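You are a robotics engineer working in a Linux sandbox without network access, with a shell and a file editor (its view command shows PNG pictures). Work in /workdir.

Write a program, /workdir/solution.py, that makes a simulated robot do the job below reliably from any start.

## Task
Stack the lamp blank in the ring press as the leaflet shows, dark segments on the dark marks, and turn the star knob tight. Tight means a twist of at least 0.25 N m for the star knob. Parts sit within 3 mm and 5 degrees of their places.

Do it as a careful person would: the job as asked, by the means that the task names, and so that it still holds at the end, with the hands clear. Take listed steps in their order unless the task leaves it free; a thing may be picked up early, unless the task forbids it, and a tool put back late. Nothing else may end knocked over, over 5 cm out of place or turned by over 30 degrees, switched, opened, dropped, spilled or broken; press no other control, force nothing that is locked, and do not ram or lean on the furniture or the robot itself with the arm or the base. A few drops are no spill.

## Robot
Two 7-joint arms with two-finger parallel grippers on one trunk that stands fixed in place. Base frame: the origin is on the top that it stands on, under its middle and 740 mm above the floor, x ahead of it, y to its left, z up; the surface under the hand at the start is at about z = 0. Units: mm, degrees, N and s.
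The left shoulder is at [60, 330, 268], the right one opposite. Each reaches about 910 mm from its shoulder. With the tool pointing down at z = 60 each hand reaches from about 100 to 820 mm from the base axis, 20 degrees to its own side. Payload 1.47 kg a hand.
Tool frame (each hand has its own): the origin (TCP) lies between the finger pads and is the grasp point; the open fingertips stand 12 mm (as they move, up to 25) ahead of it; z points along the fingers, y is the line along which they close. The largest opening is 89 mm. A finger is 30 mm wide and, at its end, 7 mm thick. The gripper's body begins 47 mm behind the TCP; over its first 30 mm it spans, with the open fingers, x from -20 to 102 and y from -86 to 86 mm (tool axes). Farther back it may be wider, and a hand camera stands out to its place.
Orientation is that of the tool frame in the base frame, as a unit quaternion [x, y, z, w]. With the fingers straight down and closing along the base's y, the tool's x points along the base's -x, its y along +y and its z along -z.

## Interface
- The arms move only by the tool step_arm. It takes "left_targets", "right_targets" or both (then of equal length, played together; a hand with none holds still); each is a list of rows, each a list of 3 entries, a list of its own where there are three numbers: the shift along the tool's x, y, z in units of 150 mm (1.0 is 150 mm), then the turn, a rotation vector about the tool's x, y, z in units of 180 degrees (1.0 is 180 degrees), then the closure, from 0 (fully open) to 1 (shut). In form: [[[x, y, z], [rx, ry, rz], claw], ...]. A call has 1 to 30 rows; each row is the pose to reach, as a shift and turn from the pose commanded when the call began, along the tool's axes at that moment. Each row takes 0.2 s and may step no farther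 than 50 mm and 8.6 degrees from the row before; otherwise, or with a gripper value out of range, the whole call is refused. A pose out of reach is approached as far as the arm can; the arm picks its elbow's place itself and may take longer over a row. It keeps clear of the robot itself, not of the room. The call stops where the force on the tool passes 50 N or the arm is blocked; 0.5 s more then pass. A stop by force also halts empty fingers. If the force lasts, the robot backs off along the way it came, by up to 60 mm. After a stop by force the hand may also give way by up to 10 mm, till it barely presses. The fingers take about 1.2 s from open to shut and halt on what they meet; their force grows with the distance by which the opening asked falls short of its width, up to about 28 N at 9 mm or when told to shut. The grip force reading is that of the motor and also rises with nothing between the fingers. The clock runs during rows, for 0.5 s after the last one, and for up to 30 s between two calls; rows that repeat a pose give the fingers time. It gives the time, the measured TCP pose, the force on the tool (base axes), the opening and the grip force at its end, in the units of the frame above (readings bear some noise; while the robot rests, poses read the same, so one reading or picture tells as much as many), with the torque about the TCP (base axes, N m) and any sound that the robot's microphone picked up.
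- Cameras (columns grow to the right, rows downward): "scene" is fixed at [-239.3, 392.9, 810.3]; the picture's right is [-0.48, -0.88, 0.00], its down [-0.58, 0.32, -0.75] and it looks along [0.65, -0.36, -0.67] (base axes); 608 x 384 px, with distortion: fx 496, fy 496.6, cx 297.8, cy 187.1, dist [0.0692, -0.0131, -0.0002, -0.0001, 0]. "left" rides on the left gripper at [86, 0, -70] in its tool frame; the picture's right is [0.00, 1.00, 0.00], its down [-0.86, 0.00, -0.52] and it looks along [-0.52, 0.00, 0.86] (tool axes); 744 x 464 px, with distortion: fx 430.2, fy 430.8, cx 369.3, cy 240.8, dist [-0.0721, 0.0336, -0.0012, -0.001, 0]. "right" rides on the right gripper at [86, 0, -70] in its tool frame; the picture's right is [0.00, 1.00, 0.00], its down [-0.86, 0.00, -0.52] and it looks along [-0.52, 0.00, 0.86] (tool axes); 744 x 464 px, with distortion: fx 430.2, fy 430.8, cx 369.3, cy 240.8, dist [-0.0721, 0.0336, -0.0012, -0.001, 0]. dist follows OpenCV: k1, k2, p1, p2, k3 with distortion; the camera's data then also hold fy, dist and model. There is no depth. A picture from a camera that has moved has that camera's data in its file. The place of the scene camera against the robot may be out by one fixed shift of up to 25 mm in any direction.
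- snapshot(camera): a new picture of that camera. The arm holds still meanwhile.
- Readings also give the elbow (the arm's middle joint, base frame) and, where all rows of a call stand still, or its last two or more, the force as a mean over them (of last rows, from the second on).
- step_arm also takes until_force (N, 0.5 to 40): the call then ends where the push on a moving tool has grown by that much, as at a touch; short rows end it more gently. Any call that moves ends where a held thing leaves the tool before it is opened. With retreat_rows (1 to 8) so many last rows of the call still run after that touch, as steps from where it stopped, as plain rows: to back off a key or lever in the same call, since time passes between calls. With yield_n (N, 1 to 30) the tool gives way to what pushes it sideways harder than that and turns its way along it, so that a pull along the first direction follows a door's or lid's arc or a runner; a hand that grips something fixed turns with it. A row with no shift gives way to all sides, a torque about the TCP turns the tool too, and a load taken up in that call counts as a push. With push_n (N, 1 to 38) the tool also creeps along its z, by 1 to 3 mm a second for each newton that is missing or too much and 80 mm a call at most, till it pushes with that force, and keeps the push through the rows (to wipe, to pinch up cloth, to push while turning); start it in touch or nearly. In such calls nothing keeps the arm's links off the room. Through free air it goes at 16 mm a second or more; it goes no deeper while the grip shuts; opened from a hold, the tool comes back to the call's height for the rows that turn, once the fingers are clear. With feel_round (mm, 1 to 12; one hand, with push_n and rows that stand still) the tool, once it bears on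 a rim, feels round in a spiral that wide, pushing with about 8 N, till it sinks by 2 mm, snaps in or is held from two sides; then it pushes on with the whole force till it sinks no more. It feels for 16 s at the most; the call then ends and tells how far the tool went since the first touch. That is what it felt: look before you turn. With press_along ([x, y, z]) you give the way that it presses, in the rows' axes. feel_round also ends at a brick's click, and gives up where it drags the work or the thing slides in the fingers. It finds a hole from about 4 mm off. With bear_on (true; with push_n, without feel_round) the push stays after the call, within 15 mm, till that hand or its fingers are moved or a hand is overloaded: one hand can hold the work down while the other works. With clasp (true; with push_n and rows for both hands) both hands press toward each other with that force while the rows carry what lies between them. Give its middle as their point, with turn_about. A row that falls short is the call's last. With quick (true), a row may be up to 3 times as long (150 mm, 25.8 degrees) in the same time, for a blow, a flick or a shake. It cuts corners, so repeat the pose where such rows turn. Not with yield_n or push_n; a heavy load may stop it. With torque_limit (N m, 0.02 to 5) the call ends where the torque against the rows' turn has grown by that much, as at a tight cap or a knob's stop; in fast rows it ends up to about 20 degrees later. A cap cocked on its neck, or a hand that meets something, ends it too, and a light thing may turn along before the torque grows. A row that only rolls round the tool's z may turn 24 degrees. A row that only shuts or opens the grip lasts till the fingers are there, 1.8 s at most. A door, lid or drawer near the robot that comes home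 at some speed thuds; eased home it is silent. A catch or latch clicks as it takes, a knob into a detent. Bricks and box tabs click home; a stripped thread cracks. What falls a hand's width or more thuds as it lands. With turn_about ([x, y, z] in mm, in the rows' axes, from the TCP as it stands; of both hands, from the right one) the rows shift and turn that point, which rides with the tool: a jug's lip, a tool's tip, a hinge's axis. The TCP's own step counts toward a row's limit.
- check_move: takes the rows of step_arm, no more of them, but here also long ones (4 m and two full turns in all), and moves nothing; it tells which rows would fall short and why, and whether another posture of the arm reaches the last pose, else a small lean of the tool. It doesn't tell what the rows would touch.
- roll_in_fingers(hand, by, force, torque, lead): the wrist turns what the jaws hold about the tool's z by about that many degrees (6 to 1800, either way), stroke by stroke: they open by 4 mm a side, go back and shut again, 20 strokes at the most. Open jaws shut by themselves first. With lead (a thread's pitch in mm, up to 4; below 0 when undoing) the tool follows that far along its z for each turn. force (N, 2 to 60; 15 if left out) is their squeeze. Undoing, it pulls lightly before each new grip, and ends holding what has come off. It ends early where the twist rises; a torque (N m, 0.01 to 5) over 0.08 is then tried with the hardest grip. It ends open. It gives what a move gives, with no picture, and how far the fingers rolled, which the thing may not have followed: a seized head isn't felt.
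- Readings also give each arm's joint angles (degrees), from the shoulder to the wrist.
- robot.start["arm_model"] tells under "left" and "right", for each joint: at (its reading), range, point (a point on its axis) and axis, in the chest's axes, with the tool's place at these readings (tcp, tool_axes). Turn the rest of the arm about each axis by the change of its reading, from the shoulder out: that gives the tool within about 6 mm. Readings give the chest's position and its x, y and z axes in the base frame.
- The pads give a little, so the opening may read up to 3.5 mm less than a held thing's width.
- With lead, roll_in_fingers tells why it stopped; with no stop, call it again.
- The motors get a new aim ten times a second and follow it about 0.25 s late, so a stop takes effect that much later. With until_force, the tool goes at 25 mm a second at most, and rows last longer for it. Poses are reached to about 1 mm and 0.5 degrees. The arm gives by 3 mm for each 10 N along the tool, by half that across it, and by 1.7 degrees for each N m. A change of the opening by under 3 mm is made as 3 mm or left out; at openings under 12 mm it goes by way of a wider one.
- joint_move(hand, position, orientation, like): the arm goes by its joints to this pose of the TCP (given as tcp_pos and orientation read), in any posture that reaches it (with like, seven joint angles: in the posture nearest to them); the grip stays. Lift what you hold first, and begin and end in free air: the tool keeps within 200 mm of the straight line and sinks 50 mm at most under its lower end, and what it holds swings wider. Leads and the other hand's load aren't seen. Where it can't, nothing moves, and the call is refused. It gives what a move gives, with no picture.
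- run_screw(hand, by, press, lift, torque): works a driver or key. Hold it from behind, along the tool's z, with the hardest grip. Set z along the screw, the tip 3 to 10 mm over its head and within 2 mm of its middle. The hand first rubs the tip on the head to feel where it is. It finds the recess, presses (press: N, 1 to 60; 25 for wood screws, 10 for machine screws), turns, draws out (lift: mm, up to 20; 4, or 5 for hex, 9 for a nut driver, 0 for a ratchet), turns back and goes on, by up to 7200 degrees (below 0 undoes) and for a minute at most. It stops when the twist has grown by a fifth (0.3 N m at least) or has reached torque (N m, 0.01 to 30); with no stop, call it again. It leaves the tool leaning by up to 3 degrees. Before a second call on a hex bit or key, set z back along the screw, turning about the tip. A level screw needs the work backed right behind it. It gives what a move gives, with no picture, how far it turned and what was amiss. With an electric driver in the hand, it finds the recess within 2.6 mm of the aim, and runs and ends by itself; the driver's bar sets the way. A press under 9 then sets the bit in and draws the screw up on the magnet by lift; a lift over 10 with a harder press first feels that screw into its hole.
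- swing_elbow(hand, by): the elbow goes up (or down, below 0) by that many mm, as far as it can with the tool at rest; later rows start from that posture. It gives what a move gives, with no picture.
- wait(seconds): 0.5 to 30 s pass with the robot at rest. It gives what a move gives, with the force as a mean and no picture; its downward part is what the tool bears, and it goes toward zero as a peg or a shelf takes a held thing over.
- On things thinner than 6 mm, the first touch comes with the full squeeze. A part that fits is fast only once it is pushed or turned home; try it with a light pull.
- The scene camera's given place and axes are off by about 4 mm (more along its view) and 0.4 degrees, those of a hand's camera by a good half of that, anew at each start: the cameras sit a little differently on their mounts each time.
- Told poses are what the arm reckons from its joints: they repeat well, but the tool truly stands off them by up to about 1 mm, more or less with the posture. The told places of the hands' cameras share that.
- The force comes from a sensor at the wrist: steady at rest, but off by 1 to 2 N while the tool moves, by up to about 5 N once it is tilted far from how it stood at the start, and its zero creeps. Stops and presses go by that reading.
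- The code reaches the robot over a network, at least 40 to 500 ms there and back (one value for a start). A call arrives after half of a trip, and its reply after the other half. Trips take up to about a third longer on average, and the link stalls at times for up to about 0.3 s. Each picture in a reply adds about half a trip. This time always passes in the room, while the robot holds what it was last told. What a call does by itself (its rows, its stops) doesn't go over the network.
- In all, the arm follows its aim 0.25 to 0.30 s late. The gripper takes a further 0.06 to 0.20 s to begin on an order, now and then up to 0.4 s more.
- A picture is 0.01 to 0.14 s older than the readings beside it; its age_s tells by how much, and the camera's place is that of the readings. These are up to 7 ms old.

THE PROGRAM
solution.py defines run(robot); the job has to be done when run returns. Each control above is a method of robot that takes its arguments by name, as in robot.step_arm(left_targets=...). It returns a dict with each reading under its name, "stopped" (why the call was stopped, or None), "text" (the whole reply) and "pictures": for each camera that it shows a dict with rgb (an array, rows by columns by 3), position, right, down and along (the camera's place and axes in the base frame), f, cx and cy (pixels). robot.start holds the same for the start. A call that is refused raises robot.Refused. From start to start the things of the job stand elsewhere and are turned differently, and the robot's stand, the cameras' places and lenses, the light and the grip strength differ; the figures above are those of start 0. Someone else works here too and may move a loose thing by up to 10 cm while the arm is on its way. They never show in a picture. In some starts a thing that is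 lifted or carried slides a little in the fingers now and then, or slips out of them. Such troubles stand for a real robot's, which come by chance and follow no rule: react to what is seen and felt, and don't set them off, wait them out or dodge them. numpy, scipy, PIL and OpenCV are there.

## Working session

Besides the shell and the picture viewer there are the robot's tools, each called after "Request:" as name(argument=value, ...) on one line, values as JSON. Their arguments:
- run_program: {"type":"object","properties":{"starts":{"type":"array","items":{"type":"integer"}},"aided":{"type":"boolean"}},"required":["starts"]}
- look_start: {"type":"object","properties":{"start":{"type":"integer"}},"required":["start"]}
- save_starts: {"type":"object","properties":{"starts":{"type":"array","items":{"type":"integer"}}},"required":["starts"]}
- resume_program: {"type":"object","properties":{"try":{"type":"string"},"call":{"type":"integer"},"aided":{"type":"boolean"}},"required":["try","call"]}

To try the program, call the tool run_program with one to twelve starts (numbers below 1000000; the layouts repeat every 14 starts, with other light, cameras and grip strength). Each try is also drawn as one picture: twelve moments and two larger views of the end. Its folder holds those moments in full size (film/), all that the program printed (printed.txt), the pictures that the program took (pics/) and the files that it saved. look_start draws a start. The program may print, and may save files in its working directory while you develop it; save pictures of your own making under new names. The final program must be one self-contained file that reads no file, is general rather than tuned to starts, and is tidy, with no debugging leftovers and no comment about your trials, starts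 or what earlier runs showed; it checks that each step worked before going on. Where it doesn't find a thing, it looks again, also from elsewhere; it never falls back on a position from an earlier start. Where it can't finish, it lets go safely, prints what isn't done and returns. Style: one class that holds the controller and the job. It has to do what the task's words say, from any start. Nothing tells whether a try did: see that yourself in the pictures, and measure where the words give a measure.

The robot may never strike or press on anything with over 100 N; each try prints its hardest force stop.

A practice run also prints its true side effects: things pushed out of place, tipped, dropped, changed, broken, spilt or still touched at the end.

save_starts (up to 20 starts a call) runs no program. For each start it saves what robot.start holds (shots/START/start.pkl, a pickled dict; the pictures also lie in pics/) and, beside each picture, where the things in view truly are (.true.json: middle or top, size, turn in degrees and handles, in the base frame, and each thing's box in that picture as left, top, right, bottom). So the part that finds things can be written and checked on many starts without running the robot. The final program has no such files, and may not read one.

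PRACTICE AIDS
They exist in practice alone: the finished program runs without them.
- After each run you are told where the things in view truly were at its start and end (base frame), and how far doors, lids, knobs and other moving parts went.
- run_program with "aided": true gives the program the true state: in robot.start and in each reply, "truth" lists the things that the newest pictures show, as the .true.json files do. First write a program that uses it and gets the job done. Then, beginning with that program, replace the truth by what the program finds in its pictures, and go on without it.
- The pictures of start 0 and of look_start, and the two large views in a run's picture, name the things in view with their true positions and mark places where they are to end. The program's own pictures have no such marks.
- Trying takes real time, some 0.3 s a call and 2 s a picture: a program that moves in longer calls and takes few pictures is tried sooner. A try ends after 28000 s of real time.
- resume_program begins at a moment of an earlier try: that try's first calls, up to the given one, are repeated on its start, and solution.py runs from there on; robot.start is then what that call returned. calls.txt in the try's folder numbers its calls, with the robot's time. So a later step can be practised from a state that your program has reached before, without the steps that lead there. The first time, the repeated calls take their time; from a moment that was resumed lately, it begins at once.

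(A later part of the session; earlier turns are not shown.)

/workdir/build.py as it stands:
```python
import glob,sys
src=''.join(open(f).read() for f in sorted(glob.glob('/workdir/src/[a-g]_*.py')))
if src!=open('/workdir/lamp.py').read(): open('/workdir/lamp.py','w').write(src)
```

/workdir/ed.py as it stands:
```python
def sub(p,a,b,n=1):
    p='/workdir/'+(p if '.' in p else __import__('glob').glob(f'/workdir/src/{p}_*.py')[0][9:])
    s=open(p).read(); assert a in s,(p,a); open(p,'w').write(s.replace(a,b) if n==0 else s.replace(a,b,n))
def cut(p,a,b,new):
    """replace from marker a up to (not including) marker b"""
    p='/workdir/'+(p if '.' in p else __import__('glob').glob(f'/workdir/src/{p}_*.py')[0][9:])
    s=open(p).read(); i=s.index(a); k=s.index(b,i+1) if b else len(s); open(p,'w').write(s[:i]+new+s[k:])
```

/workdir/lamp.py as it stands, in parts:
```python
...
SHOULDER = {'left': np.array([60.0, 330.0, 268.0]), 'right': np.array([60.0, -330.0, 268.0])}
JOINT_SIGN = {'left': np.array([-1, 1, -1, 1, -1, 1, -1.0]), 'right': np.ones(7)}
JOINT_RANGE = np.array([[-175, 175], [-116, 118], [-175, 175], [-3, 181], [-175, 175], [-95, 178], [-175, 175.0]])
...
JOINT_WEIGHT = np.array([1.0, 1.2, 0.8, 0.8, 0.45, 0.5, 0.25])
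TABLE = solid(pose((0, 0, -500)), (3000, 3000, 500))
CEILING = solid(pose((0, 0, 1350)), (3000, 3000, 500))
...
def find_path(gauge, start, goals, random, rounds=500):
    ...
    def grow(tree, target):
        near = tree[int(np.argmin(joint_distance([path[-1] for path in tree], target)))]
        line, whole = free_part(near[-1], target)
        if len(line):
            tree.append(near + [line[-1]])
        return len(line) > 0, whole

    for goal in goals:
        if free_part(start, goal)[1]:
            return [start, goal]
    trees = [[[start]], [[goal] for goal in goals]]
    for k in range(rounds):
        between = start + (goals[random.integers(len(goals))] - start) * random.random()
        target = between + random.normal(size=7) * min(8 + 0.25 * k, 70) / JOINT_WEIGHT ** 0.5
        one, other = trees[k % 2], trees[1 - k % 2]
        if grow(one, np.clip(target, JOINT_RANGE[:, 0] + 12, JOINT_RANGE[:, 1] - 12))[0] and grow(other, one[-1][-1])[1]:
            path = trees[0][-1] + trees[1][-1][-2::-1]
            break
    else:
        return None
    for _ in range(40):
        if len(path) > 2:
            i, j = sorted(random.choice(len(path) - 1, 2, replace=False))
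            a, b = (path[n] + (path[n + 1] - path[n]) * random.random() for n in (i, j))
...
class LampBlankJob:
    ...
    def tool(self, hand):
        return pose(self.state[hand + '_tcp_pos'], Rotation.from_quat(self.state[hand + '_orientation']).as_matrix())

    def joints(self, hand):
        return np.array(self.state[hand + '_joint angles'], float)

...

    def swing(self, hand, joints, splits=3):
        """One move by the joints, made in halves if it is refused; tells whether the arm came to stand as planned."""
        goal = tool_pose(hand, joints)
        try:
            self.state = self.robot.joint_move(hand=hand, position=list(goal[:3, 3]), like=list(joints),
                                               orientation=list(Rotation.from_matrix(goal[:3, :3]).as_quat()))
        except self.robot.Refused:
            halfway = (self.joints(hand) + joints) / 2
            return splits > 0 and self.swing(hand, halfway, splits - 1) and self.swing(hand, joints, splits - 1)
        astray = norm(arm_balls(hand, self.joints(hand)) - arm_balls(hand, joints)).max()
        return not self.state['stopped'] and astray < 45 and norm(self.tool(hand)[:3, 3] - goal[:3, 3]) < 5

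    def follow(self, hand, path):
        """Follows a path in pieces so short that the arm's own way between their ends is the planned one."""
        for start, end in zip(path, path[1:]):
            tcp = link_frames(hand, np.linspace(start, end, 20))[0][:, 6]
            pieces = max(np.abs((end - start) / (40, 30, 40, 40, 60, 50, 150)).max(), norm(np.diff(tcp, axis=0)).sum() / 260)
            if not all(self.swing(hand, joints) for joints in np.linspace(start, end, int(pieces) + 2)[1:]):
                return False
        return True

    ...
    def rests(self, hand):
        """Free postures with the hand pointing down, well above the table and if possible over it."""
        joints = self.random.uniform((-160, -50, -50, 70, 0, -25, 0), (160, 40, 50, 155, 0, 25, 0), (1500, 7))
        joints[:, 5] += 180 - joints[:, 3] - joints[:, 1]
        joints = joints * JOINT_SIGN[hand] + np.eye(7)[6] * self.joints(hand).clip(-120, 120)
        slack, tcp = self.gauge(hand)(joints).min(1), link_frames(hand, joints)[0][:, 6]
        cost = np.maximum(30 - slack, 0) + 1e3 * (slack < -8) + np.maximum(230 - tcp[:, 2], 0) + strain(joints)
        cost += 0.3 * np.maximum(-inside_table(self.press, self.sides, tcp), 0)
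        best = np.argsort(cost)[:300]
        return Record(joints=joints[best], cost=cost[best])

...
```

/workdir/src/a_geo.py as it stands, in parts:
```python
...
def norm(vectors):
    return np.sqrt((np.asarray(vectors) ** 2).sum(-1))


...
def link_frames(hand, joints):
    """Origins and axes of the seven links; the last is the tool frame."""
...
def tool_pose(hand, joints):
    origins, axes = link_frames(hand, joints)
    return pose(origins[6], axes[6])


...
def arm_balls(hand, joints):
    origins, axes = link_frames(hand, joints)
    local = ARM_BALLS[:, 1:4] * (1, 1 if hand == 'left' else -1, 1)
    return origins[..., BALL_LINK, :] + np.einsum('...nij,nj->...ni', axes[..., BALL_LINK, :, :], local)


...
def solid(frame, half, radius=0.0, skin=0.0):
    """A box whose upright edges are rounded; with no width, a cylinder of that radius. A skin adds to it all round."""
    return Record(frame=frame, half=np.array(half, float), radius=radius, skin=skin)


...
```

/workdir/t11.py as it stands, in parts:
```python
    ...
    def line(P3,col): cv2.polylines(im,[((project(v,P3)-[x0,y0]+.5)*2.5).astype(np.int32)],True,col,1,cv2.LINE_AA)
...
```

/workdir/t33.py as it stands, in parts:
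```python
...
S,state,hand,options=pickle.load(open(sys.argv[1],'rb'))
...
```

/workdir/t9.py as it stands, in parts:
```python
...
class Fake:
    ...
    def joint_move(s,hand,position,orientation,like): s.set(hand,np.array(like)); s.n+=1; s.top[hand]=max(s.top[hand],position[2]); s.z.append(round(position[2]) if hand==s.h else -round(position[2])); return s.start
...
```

Request:
run_program(starts=[95,87,80,86], aided=true)

```text
start 95: the program ran to its end; ended at 448 s after 234 calls; force stops 0; side effects: none; picture: runs/040_start95/film.png
truly, at the start (base frame, mm): dark segment middle [658.0, 98.0, 13.0], turned 169.0 degrees; dark segment middle [717.0, 197.0, 13.0], turned 149.0 degrees; pale segment middle [274.0, 81.0, 13.0], turned -84.0 degrees; dark segment middle [766.0, 123.0, 13.0], turned -161.0 degrees; pale segment middle [431.0, 269.0, 13.0], turned 58.0 degrees; dark segment middle [921.0, 197.0, 13.0], turned 80.0 degrees; pale segment middle [121.0, 23.0, 13.0], turned -44.0 degrees; shoulder disc middle [657.0, -54.0, 18.0], turned 99.0 degrees; large neck ring middle [436.0, -89.0, 10.0], turned 132.0 degrees; middle neck ring middle [558.0, 211.0, 10.0], turned 2.0 degrees; small neck ring middle [317.0, 293.0, 10.0], turned -128.0 degrees; thick washer middle [334.0, -127.0, 5.0], turned 89.0 degrees; star knob middle [805.0, -109.0, 15.0], turned 118.0 degrees; leaflet middle [368.0, -355.0, 133.0], turned -176.0 degrees
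truly, at the end (base frame, mm): dark segment middle [658.0, 98.0, 13.0], turned 169.0 degrees; pale segment middle [168.0, 293.0, 13.0], turned -19.0 degrees; dark segment middle [717.0, 197.0, 13.0], turned 149.0 degrees; pale segment middle [274.0, 81.0, 13.0], turned -84.0 degrees; dark segment middle [766.0, 123.0, 13.0], turned -161.0 degrees; pale segment middle [431.0, 269.0, 13.0], turned 58.0 degrees; pale segment middle [121.0, 23.0, 13.0], turned -44.0 degrees; shoulder disc middle [657.0, -54.0, 18.0], turned 99.0 degrees; large neck ring middle [436.0, -89.0, 10.0], turned 132.0 degrees; middle neck ring middle [558.0, 211.0, 10.0], turned 2.0 degrees; small neck ring middle [317.0, 293.0, 10.0], turned -128.0 degrees; thick washer middle [334.0, -127.0, 5.0], turned 89.0 degrees; star knob middle [805.0, -109.0, 15.0], turned 118.0 degrees; scrap tray middle [-555.0, 65.0, 18.0], turned 180.0 degrees
stack 0 real 345

start 87: the program ran to its end; ended at 588 s after 312 calls; force stops 0; side effects: none; picture: runs/040_start87/film.png
truly, at the start (base frame, mm): dark segment middle [589.0, 152.0, 13.0], turned -39.0 degrees; pale segment middle [223.0, 1.0, 13.0], turned -7.0 degrees; dark segment middle [840.0, 77.0, 13.0], turned 23.0 degrees; pale segment middle [33.0, 121.0, 13.0], turned 54.0 degrees; dark segment middle [683.0, 337.0, 13.0], turned 138.0 degrees; pale segment middle [-105.0, 172.0, 13.0], turned -3.0 degrees; dark segment middle [807.0, 263.0, 13.0], turned -7.0 degrees; pale segment middle [257.0, 199.0, 13.0], turned -61.0 degrees; shoulder disc middle [630.0, -58.0, 18.0], turned -115.0 degrees; large neck ring middle [120.0, 61.0, 10.0], turned 68.0 degrees; middle neck ring middle [307.0, -123.0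, 10.0], turned 53.0 degrees; small neck ring middle [213.0, 119.0, 10.0], turned 39.0 degrees; thick washer middle [205.0, -67.0, 5.0], turned 41.0 degrees; star knob middle [683.0, 103.0, 15.0], turned 158.0 degrees; leaflet middle [633.0, -52.0, 87.0], turned -95.0 degrees
truly, at the end (base frame, mm): dark segment middle [589.0, 152.0, 13.0], turned -39.0 degrees; pale segment middle [223.0, 1.0, 13.0], turned -7.0 degrees; dark segment middle [840.0, 77.0, 13.0], turned 23.0 degrees; pale segment middle [33.0, 121.0, 13.0], turned 54.0 degrees; dark segment middle [683.0, 337.0, 13.0], turned 138.0 degrees; pale segment middle [-105.0, 172.0, 13.0], turned -3.0 degrees; dark segment middle [807.0, 263.0, 13.0], turned -7.0 degrees; pale segment middle [257.0, 199.0, 13.0], turned -61.0 degrees; shoulder disc middle [630.0, -58.0, 18.0], turned -115.0 degrees; large neck ring middle [120.0, 61.0, 10.0], turned 68.0 degrees; middle neck ring middle [307.0, -123.0, 10.0], turned 53.0 degrees; small neck ring middle [213.0, 119.0, 10.0], turned 39.0 degrees; thick washer middle [205.0, -67.0, 5.0], turned 41.0 degrees; star knob middle [683.0, 103.0, 15.0], turned 158.0 degrees
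stack 0 real 396

start 80: the program ran to its end; ended at 579 s after 300 calls; force stops 0; side effects: none; picture: runs/040_start80/film.png
truly, at the start (base frame, mm): dark segment middle [455.0, -147.0, 13.0], turned 38.0 degrees; pale segment middle [534.0, 195.0, 13.0], turned -22.0 degrees; dark segment middle [627.0, 199.0, 13.0], turned -109.0 degrees; pale segment middle [285.0, 130.0, 13.0], turned -56.0 degrees; dark segment middle [866.0, 66.0, 13.0], turned 1.0 degrees; pale segment middle [132.0, 197.0, 13.0], turned 33.0 degrees; dark segment middle [874.0, 164.0, 13.0], turned -111.0 degrees; pale segment middle [384.0, 235.0, 13.0], turned 116.0 degrees; shoulder disc middle [678.0, -73.0, 18.0], turned -50.0 degrees; large neck ring middle [293.0, -81.0, 10.0], turned 101.0 degrees; middle neck ring middle [260.0, 35.0, 10.0], turned 111.0 degrees; small neck ring middle [187.0, 39.0, 10.0], turned 167.0 degrees; thick washer middle [92.0, 66.0, 5.0], turned 22.0 degrees; star knob middle [653.0, 110.0, 15.0], turned -133.0 degrees; leaflet middle [450.0, -338.0, 133.0], turned -174.0 degrees
truly, at the end (base frame, mm): dark segment middle [455.0, -147.0, 13.0], turned 38.0 degrees; pale segment middle [534.0, 195.0, 13.0], turned -22.0 degrees; dark segment middle [627.0, 199.0, 13.0], turned -109.0 degrees; pale segment middle [285.0, 130.0, 13.0], turned -56.0 degrees; dark segment middle [866.0, 66.0, 13.0], turned 1.0 degrees; pale segment middle [132.0, 197.0, 13.0], turned 33.0 degrees; pale segment middle [384.0, 235.0, 13.0], turned 116.0 degrees; shoulder disc middle [678.0, -73.0, 18.0], turned -50.0 degrees; large neck ring middle [293.0, -81.0, 10.0], turned 101.0 degrees; middle neck ring middle [260.0, 35.0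, 10.0], turned 111.0 degrees; small neck ring middle [187.0, 39.0, 10.0], turned 167.0 degrees; thick washer middle [92.0, 66.0, 5.0], turned 22.0 degrees; star knob middle [653.0, 110.0, 15.0], turned -133.0 degrees
stack 0 real 418

start 86: the program ran to its end; ended at 611 s after 339 calls; force stops 0; side effects: none; picture: runs/040_start86/film.png
truly, at the start (base frame, mm): dark segment middle [200.0, 302.0, 13.0], turned 84.0 degrees; pale segment middle [92.0, -38.0, 13.0], turned -10.0 degrees; dark segment middle [417.0, 12.0, 13.0], turned 81.0 degrees; pale segment middle [254.0, -121.0, 13.0], turned 141.0 degrees; dark segment middle [479.0, 394.0, 13.0], turned 21.0 degrees; pale segment middle [-97.0, -255.0, 13.0], turned 63.0 degrees; dark segment middle [595.0, 315.0, 13.0], turned -101.0 degrees; pale segment middle [-187.0, -45.0, 13.0], turned -159.0 degrees; shoulder disc middle [482.0, 175.0, 18.0], turned -36.0 degrees; large neck ring middle [55.0, -137.0, 10.0], turned 123.0 degrees; middle neck ring middle [293.0, -36.0, 10.0], turned 37.0 degrees; small neck ring middle [83.0, 178.0, 10.0], turned 54.0 degrees; thick washer middle [324.0, -109.0, 5.0], turned 69.0 degrees; star knob middle [253.0, 498.0, 15.0], turned 143.0 degrees; leaflet middle [499.0, -210.0, 133.0], turned -141.0 degrees
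truly, at the end (base frame, mm): dark segment middle [200.0, 302.0, 13.0], turned 84.0 degrees; pale segment middle [92.0, -38.0, 13.0], turned -10.0 degrees; dark segment middle [417.0, 12.0, 13.0], turned 81.0 degrees; pale segment middle [254.0, -121.0, 13.0], turned 141.0 degrees; dark segment middle [479.0, 394.0, 13.0], turned 21.0 degrees; pale segment middle [-97.0, -255.0, 13.0], turned 63.0 degrees; dark segment middle [595.0, 315.0, 13.0], turned -101.0 degrees; pale segment middle [-187.0, -45.0, 13.0], turned -159.0 degrees; shoulder disc middle [482.0, 175.0, 18.0], turned -36.0 degrees; large neck ring middle [55.0, -137.0, 10.0], turned 123.0 degrees; middle neck ring middle [293.0, -36.0, 10.0], turned 37.0 degrees; small neck ring middle [83.0, 178.0, 10.0], turned 54.0 degrees; thick washer middle [324.0, -109.0, 5.0], turned 69.0 degrees; star knob middle [253.0, 498.0, 15.0], turned 143.0 degrees
stack 0 real 432
```

```bash
cd /workdir && grep -c leant runs/040*/log.txt; cat > t37.py <<'E'
from lk import *
import json
np.set_printoptions(precision=0,suppress=True,linewidth=220)
rows=[json.loads(l) for f in glob.glob(f'runs/{sys.argv[1]}*/moves.txt') for l in open(f)]
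print(len(rows))
for n,h,a,like,r,dt,other in rows:
    a,like=np.array(a),np.array(like); O=link_frames(h,like)[0]; w=O[4]-SHOULDER[h]
    if r is None: print('REF',h[0],n,a,like,'tcp',O[6],'w',w); continue
    r=np.array(r); d=norm(arm_balls(h,r)-arm_balls(h,like)).max()
    if d>25: print(f'{d:3.0f}',h[0],n,'step',like-a,'like',like,'off',r-like,'tcp',O[6],'w',w,round(dt,1))
E
python3 t37.py 040
```

```text
runs/040_start80/log.txt:0
runs/040_start86/log.txt:0
runs/040_start87/log.txt:0
runs/040_start95/log.txt:0
1153
 45 r 58 step [-39.   6.  22. -13.   0. -11.  -0.] like [-41.   2.  45. 118.   0.  43. 118.] off [ 31.  -0. -31.  -0.   1.   0.  -1.] tcp [ 603. -288.  251.] w [394.  26. 193.] 1.9
 63 l 173 step [ 21. -13.  12.  -1.  -9.   4.   3.] like [ 78. -58.  32. 107. -25.  93. 108.] off [ 14.   7.  -0.  -1. -10.   6.   9.] tcp [-16. 129. 617.] w [-216.    1.  430.] 1.6
 28 r 56 step [ 42. -12. -24.  11.  -2.   4.   2.] like [ 90. -49. -41. 150.   0. 101. 118.] off [-6.  3.  4.  0.  2.  0. -4.] tcp [ 117. -201.  240.] w [193. 116. 191.] 1.6
158 r 135 step [ 10.  13.  32.   0. -11.  -3.   6.] like [ 44. -61.  53.  96. -37. 117. 153.] off [ 25.  30.  10.  -5. -20.  24.  22.] tcp [ -34. -176.  620.] w [-347.  108.  376.] 2.5
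296 l 155 step [ 22. -32. -16.  19.  14.  19. -15.] like [118. -67. -55. 138.  46. 123.  58.] off [-72.  43.  44. -10. -10.  42. -57.] tcp [ 57. 254. 500.] w [ 250. -125.  216.] 2.5
 29 r 180 step [17.  6. 14.  2. -7. -2. -1.] like [105. -46.  34. 113.   4.  87. 117.] off [ 7.  3. -2.  0. -5. -0.  5.] tcp [-223. -164.  477.] w [-230.    1.  400.] 1.5
 29 r 244 step [-32. -13. -16.  -1. -13.  11.   8.] like [114. -49.  29. 103. -10. 120. 109.] off [ 7.  3. -2. -0. -3.  1.  5.] tcp [ -86. -248.  519.] w [-180.  -70.  458.] 2.3
 25 l 6 step [ 3. -1. -1. -0. -2.  1. 92.] like [ 67. -43. -36. 122. -24.  95. 127.] off [-6.  3.  3.  0.  3. -2. -4.] tcp [370. 277. 363.] w [250.  -7. 342.] 3.2
 32 r 41 step [ 32.  -3. -10.  -5.   0.   5.   0.] like [ 72.   1. -29.  79.   0.  96. 119.] off [-22.   0.  23.  -0.  -1.   0.   0.] tcp [408.  -4. 453.] w [277. 265. 426.] 1.8
 25 r 102 step [-23. -10.  14.  28.   1.  -8.  -0.] like [ 45.  -1.  -7. 108.  -0.  66. 119.] off [ 17.  -0. -17.   0.  -0.  -0.   0.] tcp [460. -24. 305.] w [315. 240. 272.] 2.0
 53 l 135 step [-36.   0.  39. -32.  -0.  46.   0.] like [-14.  -1.  13.  84.   0. 103.  96.] off [ 37.  -0. -36.   0.  -0.  -0.   0.] tcp [489. 336. 424.] w [380.   4. 409.] 2.9
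 44 l 140 step [-31.   1.  31.  -9.   0.   3.   0.] like [ -9.   0.   8.  76.  -0. 105.  97.] off [ 30.   0. -30.  -0.   0.   0.  -0.] tcp [499. 333. 472.] w [366.   2. 452.] 1.8
120 r 156 step [ 19.   5.  -5.   8.  14.  35. -25.] like [100.   8. -38. 137.  50. 154.  46.] off [ 37.  22. -38.  -6. -17.  16. -33.] tcp [  -3. -132.  396.] w [158. 312.  58.] 2.1
 28 r 241 step [-31.   3.  13. -28.  -0.   8.   0.] like [ 42.   1.  -4. 100.   0.  74.  13.] off [ 19.  -0. -20.   0.   0.  -0.   0.] tcp [458. -19. 333.] w [321. 250. 304.] 1.9
 27 l 245 step [37. -7. -5. -5. -1.  8.  2.] like [127. -46. -42.  90.   0. 128.  87.] off [-6.  4.  0.  0.  2.  0. -5.] tcp [183. 157. 520.] w [ 248. -110.  470.] 1.7
 46 l 30 step [25.  6.  2.  0.  3.  3. 12.] like [103. -65.  26. 119. -17.  67. -11.] off [  9.   4.  -1.  -1. -10.   3.   7.] tcp [-136.  144.  633.] w [-163.   68.  400.] 1.6
 87 l 31 step [-38.  -2.  10.  -4. -11.  27.  17.] like [ 74. -63.  36. 114. -38.  96.  14.] off [ 17.  11.  -0.  -2. -11.  12.  10.] tcp [ 17. 159. 621.] w [-241.  -10.  389.] 3.4
 36 r 41 step [-40.   4.  13.   7.   0.  -1.   0.] like [ 27.  -1.   6. 103.  -0.  80. 120.] off [ 25.   0. -24.  -0.  -0.   0.   0.] tcp [452. -81. 316.] w [335. 215. 298.] 2.7
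 52 l 69 step [ 33. -21.   5.  -3.  -6.  15.  15.] like [ 84. -58.  24. 112. -32. 127.  58.] off [12.  5. -2. -1. -3.  6.  8.] tcp [ 87. 251. 543.] w [-165.  -12.  435.] 1.8
 39 l 177 step [ 23.   4. -30.  -1.   0.  -7.   0.] like [ 61.   1. -39. 100.  -0.  73.  47.] off [-27.  -0.  27.  -0.  -0.   0.   0.] tcp [534. 138. 339.] w [ 376. -154.  307.] 1.6
 42 l 187 step [ 35.  -5. -22.   0.   0.  14.  -0.] like [ 69.   1. -28.  91.   0.  96.  47.] off [-29.  -0.  29.  -0.  -1.   0.   0.] tcp [397.  38. 376.] w [ 301. -264.  362.] 1.6
 32 r 284 step [ 30.  -3. -13.   1. -10.   1.   0.] like [117.   1. -45. 124.   0.  70. 114.] off [-22.  -0.  22.   0.  -0.   0.   0.] tcp [185.  45. 173.] w [119. 363. 163.] 1.4
 37 l 297 step [ 26.   8. -21. -22.  -0. -11.   0.] like [100.   1. -49.  74.   0.  93.  44.] off [-26.   0.  26.  -1.  -1.   1.   1.] tcp [366. -58. 500.] w [ 224. -291.  457.] 1.7
```

```bash
cd /workdir && cat > t38.py <<'E'
from lk import *
import json
np.set_printoptions(precision=2,suppress=True,linewidth=220)
rows=[json.loads(l) for f in glob.glob(f'runs/040*/moves.txt') for l in open(f)]
rows=[r for r in rows if r[4]]
R=np.array([np.array(r[4])*JOINT_SIGN[r[1]] for r in rows]); L=np.array([np.array(r[3])*JOINT_SIGN[r[1]] for r in rows]); A=np.array([np.array(r[2])*JOINT_SIGN[r[1]] for r in rows])
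for k in range(7):
    P=np.arange(1,15,0.01); S=np.abs(np.exp(2j*np.pi*R[:,k,None]/P).mean(0)); print(k,round(P[S.argmax()],2),S.max().round(2),np.percentile(np.abs(R-L)[:,k],[50,90,99]))
# null direction
def null(h,q):
    T0=tool_pose(h,q); J=[]
    for k in range(7):
        T=tool_pose(h,q+np.eye(7)[k]*0.01); J.append(np.r_[(T[:3,3]-T0[:3,3])/500*57.3,Rotation.from_matrix(T[:3,:3]@T0[:3,:3].T).as_rotvec(degrees=True)]/0.01)
    u,s,vt=np.linalg.svd(np.array(J).T); return vt[-1]*np.sign(vt[-1][0]),s[-1]
out=[]
for r,l,a,x in zip(rows,L,A,R):
    n,s=null('right',l); out.append((norm(x-l),n@(x-l),n@(a-l),s,*n,*l))
out=np.array(out); o=out[np.argsort(-out[:,0])]
np.set_printoptions(precision=2,suppress=True,linewidth=220,formatter={'float':lambda x:f'{x:6.2f}' if abs(x)<1.01 else f'{x:5.0f}'})
print(o[:40]); print(o[100::70])
print(np.corrcoef(out[:,1].clip(-6,6),out[:,2])[0,1])
E
python3 t38.py
```

```text
0 1.62 0.07 [ 1.41  5.35 20.61]
1 1.69 0.05 [0.21 0.89 2.93]
2 1.53 0.07 [ 0.95  3.66 18.12]
3 12.98 0.07 [0.11 0.31 0.54]
4 14.99 0.69 [0.34 1.3  3.35]
5 1.71 0.08 [0.13 0.39 1.85]
6 13.42 0.17 [0.4 2.  5. ]
[[  119   103    13   0.35   0.43   0.60  -0.04  -0.08  -0.14   0.48   0.45  -118   -67    55   138   -46   123   -58]
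 [   70    60   -22   0.21   0.69   0.08  -0.70  -0.02  -0.03   0.09  -0.11   100     8   -38   137    50   154    46]
 [   56    56   -25   0.28   0.43   0.52   0.26  -0.07  -0.39   0.37   0.43    44   -61    53    96   -37   117   153]
 [   51   -51   -53   0.23   0.71  -0.00  -0.70   0.00  -0.01  -0.00   0.01    14  -0.82   -13    84  -0.00   103   -96]
 [   44    44    43   0.20   0.70  -0.02  -0.71   0.00   0.04   0.00  -0.03   -41     2    45   118   0.00    43   118]
 [   43   -43   -44   0.21   0.71   0.00  -0.71  -0.00   0.00   0.00  -0.00     9   0.15    -8    76   0.00   105   -97]
 [   41    41    40   0.23   0.70  -0.01  -0.71   0.00   0.01  -0.00  -0.01   -69   0.81    28    91  -0.00    96   -47]
 [   39    39    38   0.22   0.70  -0.01  -0.71   0.00   0.01  -0.00  -0.01   -61   0.77    39   100   0.00    73   -47]
 [   37    37    34   0.14   0.69  -0.02  -0.72   0.00   0.03  -0.00  -0.02  -100     1    49    74  -0.00    93   -44]
 [   34    34    37   0.29   0.71   0.00  -0.70  -0.00  -0.01   0.00   0.01    27    -1     6   103  -0.30    80   120]
 [   32   -32   -30   0.24   0.70   0.01  -0.71   0.00   0.02  -0.00  -0.01   117   0.91   -45   124   0.00    70   114]
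 [   32   -32   -30   0.19   0.70   0.01  -0.72  -0.00   0.02   0.00  -0.02    72     1   -29    79   0.00    96   119]
 [   28   -28  -0.84   0.32   0.59  -0.40   0.05   0.07  -0.43  -0.38   0.40   -74   -63   -36   114    38    96   -14]
 [   28    27    31   0.28   0.70   0.00  -0.71  -0.00   0.01   0.00  -0.01    42   0.70    -4   100   0.25    74    13]
 [   24    24    26   0.29   0.71  -0.00  -0.70  -0.00  -0.02   0.00   0.01    45    -1    -7   108  -0.14    66   119]
 [   23   -23   -24   0.25   0.72   0.01  -0.69   0.00  -0.03  -0.00   0.03    25    -3    11    92   0.06    87   -72]
 [   23    23    21   0.22   0.70  -0.02  -0.71   0.00   0.05   0.00  -0.04   -62     2    32   125  -0.00    32   -44]
 [   22   -22   -18   0.26   0.71  -0.02  -0.70   0.00  -0.02  -0.01   0.02    73    -2   -39   121    23    84    96]
 [   22    22    22   0.28   0.70  -0.01  -0.71  -0.00   0.05   0.00  -0.03    -6     3    22   109   0.05    62    11]
 [   22    22    39   0.29   0.70  -0.01  -0.71  -0.00   0.03   0.00  -0.02   -68     2    15   111   0.03    64  -115]
 [   21   -21    15   0.30   0.62  -0.34   0.01   0.05  -0.48  -0.25   0.45   -78   -58   -32   107    25    93  -108]
 [   20   -20   -19   0.27   0.71   0.00  -0.71   0.00   0.00   0.00  -0.00    33   0.17   -31   110   0.00    71   117]
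 [   20   -20   -16   0.23   0.70   0.02  -0.71  -0.00   0.04   0.00  -0.03    35     2   -36   106  -0.00    54   -96]
 [   19    19    20   0.32   0.70  -0.00  -0.71  -0.00   0.02   0.00  -0.02     1     2   0.45   113     2    86    12]
 [   19    19    19   0.22   0.71  -0.00  -0.70   0.00  -0.01  -0.00   0.01     7  -0.53   -10    80  -0.00   107  -110]
 [   18   -18   -16   0.24   0.71   0.00  -0.71   0.00  -0.01  -0.00   0.01    43  -0.42     1   125     1    26   104]
 [   17   -17   -15   0.27   0.72   0.00  -0.70  -0.00  -0.04  -0.00   0.03    78    -2     5   101   0.00    62   118]
 [   17   -17    31   0.34   0.70  -0.29  -0.07   0.07  -0.19  -0.33   0.52   -84   -58   -24   112    32   127   -58]
 [   16   -16   -41   0.29   0.71  -0.01  -0.70   0.00  -0.02  -0.00   0.02   160    -1   -24   122   0.00    50   114]
 [   16   -16   -21   0.26   0.72   0.02  -0.69   0.00  -0.04  -0.00   0.03   -32    -3    30   107   0.57    76  -116]
 [   16   -16    20   0.32   0.57  -0.26  -0.04   0.04  -0.60  -0.16   0.47  -103   -65   -26   119    17    67    11]
 [   15    15    14   0.24   0.72   0.01  -0.70  -0.00  -0.03   0.00   0.02   -34    -2    13    89  -0.10    79   -88]
 [   14    14    14   0.17   0.67  -0.04  -0.74   0.00   0.08  -0.00  -0.05    16     4    38    75   0.00    91   119]
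 [   13   -13   -13   0.22   0.67   0.02  -0.73  -0.00   0.07   0.00  -0.06    -5     6   -14    83   0.12    95   -98]
 [   13    13    12   0.28   0.72   0.03  -0.69  -0.00  -0.06   0.00   0.05   -15    -4    28   116  -0.25    68   114]
 [   12   -12   -11   0.19   0.69   0.06  -0.71  -0.00   0.12   0.00  -0.09    57     4   -47   114   0.00    40   115]
 [   12   -12   -63   0.16   0.72  -0.02  -0.69   0.00  -0.03  -0.00   0.02   104    -2   -40    74   0.00   101   119]
 [   12    12    12   0.25   0.72   0.01  -0.69   0.00  -0.03  -0.00   0.03   -24    -3    15    90   0.35    99   -83]
 [   12    12    12   0.26   0.71   0.01  -0.70  -0.00  -0.03  -0.00   0.02    -3    -2    33   113   0.00    64   120]
 [   12   -12   -13   0.30   0.72   0.01  -0.70  -0.00  -0.04  -0.00   0.03    -3    -3    14   109   0.00    81  -104]]
[[    8    -8   -25   0.29   0.71  -0.28  -0.44  -0.00  -0.29   0.00   0.37    85   -32   -37   118  -0.55    96   102]
 [    6    -6    24   0.36   0.69  -0.11  -0.53   0.00  -0.30  -0.01   0.38    66   -41   -14   146     1    86   114]
 [    5     5     3   0.24   0.77   0.11  -0.56  -0.00  -0.20   0.00   0.19   -57   -16    28    93  -0.00    99  -112]
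 [    4    -4   -26   0.25   0.71  -0.01  -0.70   0.00  -0.02  -0.00   0.02    31    -2   -29    98     7    88   115]
 [    3    -3    -3   0.21   0.69  -0.02  -0.72   0.00   0.03  -0.00  -0.03   -33     2    36    87    -3   101  -102]
 [    3     3    10   0.34   0.71  -0.29  -0.42   0.00  -0.15  -0.01   0.46   -87   -38   -34   125   0.71   117   -42]
 [    2    -2   -12   0.31   0.78  -0.03  -0.50   0.00  -0.21  -0.01   0.30   -71   -28    -4   106     2   107  -113]
 [    2    -2     9   0.31   0.74  -0.13  -0.08   0.02  -0.41  -0.08   0.50    87   -57   -12   108     7   101   -69]
 [    2     2    33   0.31   0.80   0.00  -0.40   0.00  -0.18  -0.00   0.41    19   -35   0.13   102   0.06   121   -98]
 [    1    -1    10   0.38   0.73  -0.06  -0.50  -0.01  -0.25   0.04   0.39   -32   -41    -7   137    -5    97    92]
 [    1     1   -10   0.38   0.73   0.00  -0.50   0.02  -0.25  -0.10   0.39   -68   -43   0.90   140    12    97    95]
 [  0.90   0.67   0.63   0.26   0.79  -0.06  -0.51  -0.00  -0.23   0.00   0.24    -8   -21   -12    91  -0.17   104  -112]
 [  0.74  -0.63   -11   0.29   0.73  -0.22  -0.13   0.00  -0.07  -0.00   0.63   -35   -46   -23    94   0.00   138  -111]
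 [  0.57  -0.56   -29   0.32   0.69  -0.19  -0.49  -0.00  -0.37   0.00   0.34    42   -33   -27   128  -0.07    74  -119]
 [  0.39   0.31   -26   0.35   0.75   0.17  -0.32   0.00  -0.06  -0.00   0.55    99   -46    17   116   0.03   130  -110]
 [  0.17   0.05    37   0.25   0.67  -0.02  -0.73  -0.00   0.11   0.00  -0.07    -2     8    13    92   0.07    76   116]]
0.36693758798324627
```

```bash
cd /workdir && cat > t39.py <<'E'
exec(open('t38.py').read().split('out=[]')[0].replace("for k in range(7):\n    P=","for k in range(0):\n    P="))
np.set_printoptions(precision=2,suppress=True,linewidth=220,formatter={'float':lambda x:f'{x:6.2f}' if abs(x)<1.01 else f'{x:5.0f}'})
out=[]
for l,x in zip(L,R):
    n,s=null('right',l); O=link_frames('right',l)[0]; O2=link_frames('right',x)[0]; w=O[4]-O[0]; e=O[2]-O[0]; u=w/norm(w); p=e-(e@u)*u; p/=norm(p)
    v=np.array([0,0,1.])-u[2]*u; v/=norm(v); sw=np.degrees(np.arctan2(np.cross(v,p)@u,v@p))
    out.append((norm(O2[2]-O[2]),l[1],l[2],n[1],n[2],n[6],np.degrees(np.arccos(u[2])),sw,*w,*e,*(O2[2]-O[2])))
out=np.array(out); print('   d    J2    J3     n2     n3     n7  wtilt swivel   w   e   de'); o=out[np.argsort(-out[:,0])]; print(o[:16]); print(); o=o[16:]; print(o[np.argsort(o[:,1])][:14]); print(); print(o[np.argsort(-abs(o[:,7]))][:14]); print(); print(o[np.argsort(abs(o[:,4]))][:10])
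E
python3 t39.py
```

```text
   d    J2    J3     n2     n3     n7  wtilt swivel   w   e   de
[[  289   -67    55   0.60  -0.04   0.45    52   -72   250  -125   216   160   206   143  -202  -147   146]
 [  150   -61    53   0.52   0.26   0.43    44   -87  -347   108   376  -201  -137   171   112    36    94]
 [  118     8   -38   0.08  -0.70  -0.11    81    -5   158   312    58    18    84   285   -96    58   -35]
 [   84   -63   -36  -0.40   0.05   0.40    32    86  -241   -10   389   -95   224   171    70   -19    43]
 [   60   -58   -32  -0.34   0.01   0.45    27    85  -216   1.00   430   -74   216   191    53   -14    26]
 [   50   -58   -24  -0.29  -0.07   0.52    21    79  -165   -12   435   -45   218   198    45   -12    17]
 [   44   -65   -26  -0.26  -0.04   0.47    24    87  -163    68   400    34   243   168    35   -21    18]
 [   28   -49    29   0.30  -0.12   0.54    23   -69  -180   -70   458    57  -186   225    18    19    10]
 [   28   -46    34   0.32  -0.20   0.45    30   -54  -230   0.68   400    18  -184   233    19    17    10]
 [   27   -49   -41  -0.39  -0.44   0.49    50    40   193   116   191    33  -195   222   -21    12    12]
 [   25   -46    42   0.41   0.02   0.59    30   -73   248  -110   470   138   124   233   -22   0.65    11]
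 [   24   -43    36   0.33  -0.30   0.41    36   -43   250    -7   342   -37   169   242   -14   -18     9]
 [   23   -48    24   0.24  -0.36   0.51    29   -39   176   -76   350   -27   185   231   -19   -12     6]
 [   23   -35    42   0.34  -0.33   0.37    39   -37   284   -54   353     6   140   263   -14   -17     8]
 [   23   -37    -8  -0.06  -0.29   0.35    14    20   -47   117   507   106   -86   265   -18   -14     2]
 [   23   -49    31   0.32  -0.01   0.56    23   -82   182  -106   491   150   122   226   -20     6     9]]

[[  0.93   -78   -23  -0.23   0.09   0.47    26   120  -194    -6   395  -193   199   110  -0.69  -0.42  -0.45]
 [  0.34   -73   -20  -0.21   0.06   0.47    22   117  -128  -105   418  -260    55   135   0.13   0.28   0.14]
 [   19   -72    23   0.27   0.27   0.51    30  -132  -261    -8   456  -220  -148   136   -12    13    -7]
 [    8   -71   -25  -0.25   0.03   0.47    24   105  -176    34   400   -82   250   140     7     1     2]
 [    5   -68    13   0.17   0.06   0.59    16  -128    77   103   456   -29   252   156     5   0.86  -0.53]
 [  0.80   -68   -17  -0.19   0.03   0.48    17   112   -26  -133   439  -234   -94   158  -0.37  -0.21  -0.68]
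 [    8   -66    15   0.18   0.13   0.52    18  -132  -120   102   480  -247    13   166   0.59    -7     1]
 [    3   -65  -0.65   0.01   0.02   0.39     6   174     6    44   459    59   237   170     3  -0.93   0.33]
 [   12   -64    -8  -0.09   0.13   0.68    17   156  -121    98   510  -130   203   175    10     5   0.89]
 [    3   -63    12   0.16   0.04   0.59    14  -125   -97   -66   485   -43  -233   180    -3  -0.39    -1]
 [    4   -62   -14  -0.16  -0.02   0.49    13   103    57   -90   457  -133  -196   181    -3     2   0.21]
 [  0.46   -62   -15  -0.14  -0.01   0.27    13    89   -73    69   436   133   195   181  -0.03  -0.30   0.34]
 [    2   -61     9   0.09  -0.28   0.47    17   -28    77   -68   329   -60   223   188    -2  -0.59  -0.05]
 [  0.95   -60     6   0.08  -0.03   0.50     7  -122     3    56   481  -175   145   192  -0.67   0.07  -0.67]]

[[    3   -65  -0.65   0.01   0.02   0.39     6   174     6    44   459    59   237   170     3  -0.93   0.33]
 [   12   -64    -8  -0.09   0.13   0.68    17   156  -121    98   510  -130   203   175    10     5   0.89]
 [   10   -56    -3  -0.02  -0.04   0.48     3   138    11   -27   500   -65  -204   206     9    -3   0.10]
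 [   19   -72    23   0.27   0.27   0.51    30  -132  -261    -8   456  -220  -148   136   -12    13    -7]
 [    8   -66    15   0.18   0.13   0.52    18  -132  -120   102   480  -247    13   166   0.59    -7     1]
 [    5   -68    13   0.17   0.06   0.59    16  -128    77   103   456   -29   252   156     5   0.86  -0.53]
 [    3   -63    12   0.16   0.04   0.59    14  -125   -97   -66   485   -43  -233   180    -3  -0.39    -1]
 [  0.95   -60     6   0.08  -0.03   0.50     7  -122     3    56   481  -175   145   192  -0.67   0.07  -0.67]
 [  0.93   -78   -23  -0.23   0.09   0.47    26   120  -194    -6   395  -193   199   110  -0.69  -0.42  -0.45]
 [  0.34   -73   -20  -0.21   0.06   0.47    22   117  -128  -105   418  -260    55   135   0.13   0.28   0.14]
 [  0.80   -68   -17  -0.19   0.03   0.48    17   112   -26  -133   439  -234   -94   158  -0.37  -0.21  -0.68]
 [    8   -71   -25  -0.25   0.03   0.47    24   105  -176    34   400   -82   250   140     7     1     2]
 [    4   -62   -14  -0.16  -0.02   0.49    13   103    57   -90   457  -133  -196   181    -3     2   0.21]
 [  0.46   -62   -15  -0.14  -0.01   0.27    13    89   -73    69   436   133   195   181  -0.03  -0.30   0.34]]

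[[    3   -49    39   0.39  -0.01   0.66    29   -76  -131   223   460  -195   -28   223     2    -1     1]
 [   14   -48    49   0.49  -0.01   0.54    38   -66   279   125   394   -17   199   220    -7   -10     8]
 [  0.46   -62   -15  -0.14  -0.01   0.27    13    89   -73    69   436   133   195   181  -0.03  -0.30   0.34]
 [   17   -46    39   0.35  -0.02   0.72    28   -77   148   205   484   -94   161   232    -5   -14     7]
 [    3   -65  -0.65   0.01   0.02   0.39     6   174     6    44   459    59   237   170     3  -0.93   0.33]
 [    4   -62   -14  -0.16  -0.02   0.49    13   103    57   -90   457  -133  -196   181    -3     2   0.21]
 [  0.80   -68   -17  -0.19   0.03   0.48    17   112   -26  -133   439  -234   -94   158  -0.37  -0.21  -0.68]
 [    8   -71   -25  -0.25   0.03   0.47    24   105  -176    34   400   -82   250   140     7     1     2]
 [  0.95   -60     6   0.08  -0.03   0.50     7  -122     3    56   481  -175   145   192  -0.67   0.07  -0.67]
 [   10   -56    -3  -0.02  -0.04   0.48     3   138    11   -27   500   -65  -204   206     9    -3   0.10]]
```

```bash
cd /workdir && cat > /tmp/e4.py <<'E'
from ed import *
cut('f','    def swing(self','    def follow(self','''    def leans(self, hand):
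        """Whether the last move has left an arm bearing on something."""
        def told():
            return any(line.startswith(f'the {hand} ') and 'leant' in line for line in self.state['text'].splitlines())

        if told():
            self.state = self.robot.wait(seconds=0.5)
        return told()

    def swing(self, hand, joints, splits=3):
        """One move by the joints, made in halves if it is refused, and taken back if it ends against something.
        Tells whether the arm came to stand as planned."""
        start, goal = self.joints(hand), tool_pose(hand, joints)
        try:
            self.state = self.robot.joint_move(hand=hand, position=list(goal[:3, 3]), like=list(joints),
                                               orientation=list(Rotation.from_matrix(goal[:3, :3]).as_quat()))
        except self.robot.Refused:
            return splits > 0 and self.swing(hand, (start + joints) / 2, splits - 1) and self.swing(hand, joints, splits - 1)
        stopped, astray = self.state['stopped'], norm(arm_balls(hand, self.joints(hand)) - arm_balls(hand, joints)).max()
        if splits > 0 and self.leans(hand):
            self.swing(hand, start, 0)
            return False
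        return not stopped and astray < 45 and norm(self.tool(hand)[:3, 3] - goal[:3, 3]) < 5

''')
sub('f',"cost = np.maximum(30 - slack, 0) + 1e3 * (slack < -8) +","cost = 3 * np.maximum(20 - slack, 0) + 1e3 * (slack < -3) +")
sub('e',"""        if grow(one, np.clip(target, JOINT_RANGE[:, 0] + 12, JOINT_RANGE[:, 1] - 12))[0] and grow(other, one[-1][-1])[1]:""",
"""        if grow(one, np.clip(target, *VIA_RANGE))[0] and grow(other, one[-1][-1])[1]:""")
sub('e',"""TABLE = solid(""","""# Between its ends a path keeps off the joints' stops, and the upper arm doesn't lean far back.
VIA_RANGE = np.array([(-163, -55, -163, 9, -163, -83, -163), (163, 106, 163, 169, 163, 166, 163)])
TABLE = solid(""")
E
PYTHONPATH=.:$PYTHONPATH python3 /tmp/e4.py; python3 build.py; grep -n "leant" runs/039_start95/calls.txt | head -3; cat all9.sh; cat t33.py
```

```text
export OMP_NUM_THREADS=1
python3 t9.py 1 3 5 7 9 11 13 > /tmp/a.txt 2>&1 &
python3 t9.py 0 2 4 6 8 10 12 > /tmp/b.txt 2>&1; wait; cat /tmp/a.txt /tmp/b.txt
import pickle,sys,time
import numpy as np
import build
from lamp import *
np.set_printoptions(precision=0,suppress=True,linewidth=200)
S,state,hand,options=pickle.load(open(sys.argv[1],'rb'))
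j=LampBlankJob(Record(start=state)); vars(j).update(S); j.state=state
other=HANDS[hand=='left']
print(hand,j.joints(hand),'other',j.joints(other),j.tool(other)[:3,3],'held',j.held and j.held.kind,len(options.cost))
cost=options.cost+TRAVEL_COST*joint_distance(options.joints,j.joints(hand))
g=j.gauge(hand); oc,orad=all_balls(other,j.joints(other),j.carried(other))
for k in np.argsort(cost)[:10]:
    q=options.joints[k]; s=g(q)[0]; c,r=all_balls(hand,q,j.carried(hand)); d=norm(c[:,None]-oc)-r[:,None]-orad
    a,b=np.unravel_index(d.argmin(),d.shape)
    print(round(cost[k]),q,'slack',s.min().round(),s.argmin(),len(s),'to other',d.min().round(),a,b,c[a],oc[b])
s=g(j.joints(hand))[0]; print('now',s.min(),s.argmin())
```

```bash
cd /workdir && awk '/^  #[0-9]+/{n=substr($1,2)+0} /REFUSED/{ if(n<=541) c++ } END{print c}' runs/039_start99/log.txt; sed -n 528,536p runs/039_start99/calls.txt; grep -E "^  #(53[6-9]|54[0-2]) " runs/039_start99/log.txt | cut -c1-60; echo '{"state":"/workdir/runs/039_start99/states/541.pkl"}' > conf.json
```

```text
9
528 1044.8 s joint_move
529 1046.9 s joint_move
530 1049.2 s joint_move
531 1051.5 s joint_move
532 1051.5 s snapshot
533 1057.2 s step_arm
534 1059.6 s joint_move
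535 1060.5 s joint_move
536 1061.7 s joint_move
  #536 t1043 joint l  dq14 p[379.2  73.6 485.2] F[ 0.1  0.7 
  #537 t1045 joint l  dq2 p[186.4  54.1 549.3] F[ 0.3  0.5 -
  #538 t1047 joint l  dq3 p[ 50.7  96.7 550.3] F[ 0.2  0.2 -
  #539 t1049 joint r  dq3 p[ 97.8 115.5 173.8] F[ 0.7 -0.7 -
  #540 t1052 joint r  dq12 p[ 63.7 160.5 169.3] F[ 0.3 -1.3 
  #541 look right by look_from
  #542 t1057 step_ r 1  p[ 63.6 160.6 169.1] F[ 0.5 -0.6  0.
```

Request:
resume_program(try="039_start99", call=532, aided=true)

```text
start 99: the program ran to its end; ended at 1785 s after 351 calls; force stops 0; side effects: none; picture: runs/041_start99/film.png
truly, at the start (base frame, mm): dark segment middle [213.0, -369.0, 13.0], turned -159.0 degrees; pale segment middle [40.0, -450.0, 13.0], turned -45.0 degrees; dark segment middle [200.0, 58.0, 13.0], turned -143.0 degrees; pale segment middle [332.0, -221.0, 13.0], turned 87.0 degrees; dark segment middle [31.0, 140.0, 13.0], turned 45.0 degrees; pale segment middle [254.0, -578.0, 13.0], turned -174.0 degrees; dark segment middle [75.0, 220.0, 13.0], turned -138.0 degrees; pale segment middle [16.0, -622.0, 13.0], turned -16.0 degrees; shoulder disc middle [399.0, 143.0, 18.0], turned 142.0 degrees; large neck ring middle [324.0, -332.0, 10.0], turned 177.0 degrees; middle neck ring middle [142.0, -457.0, 10.0], turned 176.0 degrees; small neck ring middle [177.0, -542.0, 10.0], turned 127.0 degrees; thick washer middle [287.0, -453.0, 5.0], turned 175.0 degrees; star knob middle [217.0, 257.0, 15.0], turned 67.0 degrees
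truly, at the end (base frame, mm): dark segment middle [242.0, -149.0, 34.0], turned 135.0 degrees; pale segment middle [153.0, -232.0, 31.0], turned -45.0 degrees; dark segment middle [134.0, -190.0, 31.0], turned -90.0 degrees; pale segment middle [153.0, -148.0, 31.0], turned -135.0 degrees; dark segment middle [221.0, -423.0, 23.0], turned -26.0 degrees; shoulder disc middle [195.0, -190.0, 93.0], turned -148.0 degrees; large neck ring middle [195.0, -190.0, 121.0], turned 83.0 degrees; middle neck ring middle [195.0, -190.0, 141.0], turned 159.0 degrees; small neck ring middle [195.0, -190.0, 161.0], turned 127.0 degrees; thick washer middle [223.0, -244.0, 95.0], turned -140.0 degrees; star knob middle [451.0, 60.0, 15.0], turned -21.0 degrees
stack 13 real 2441
```

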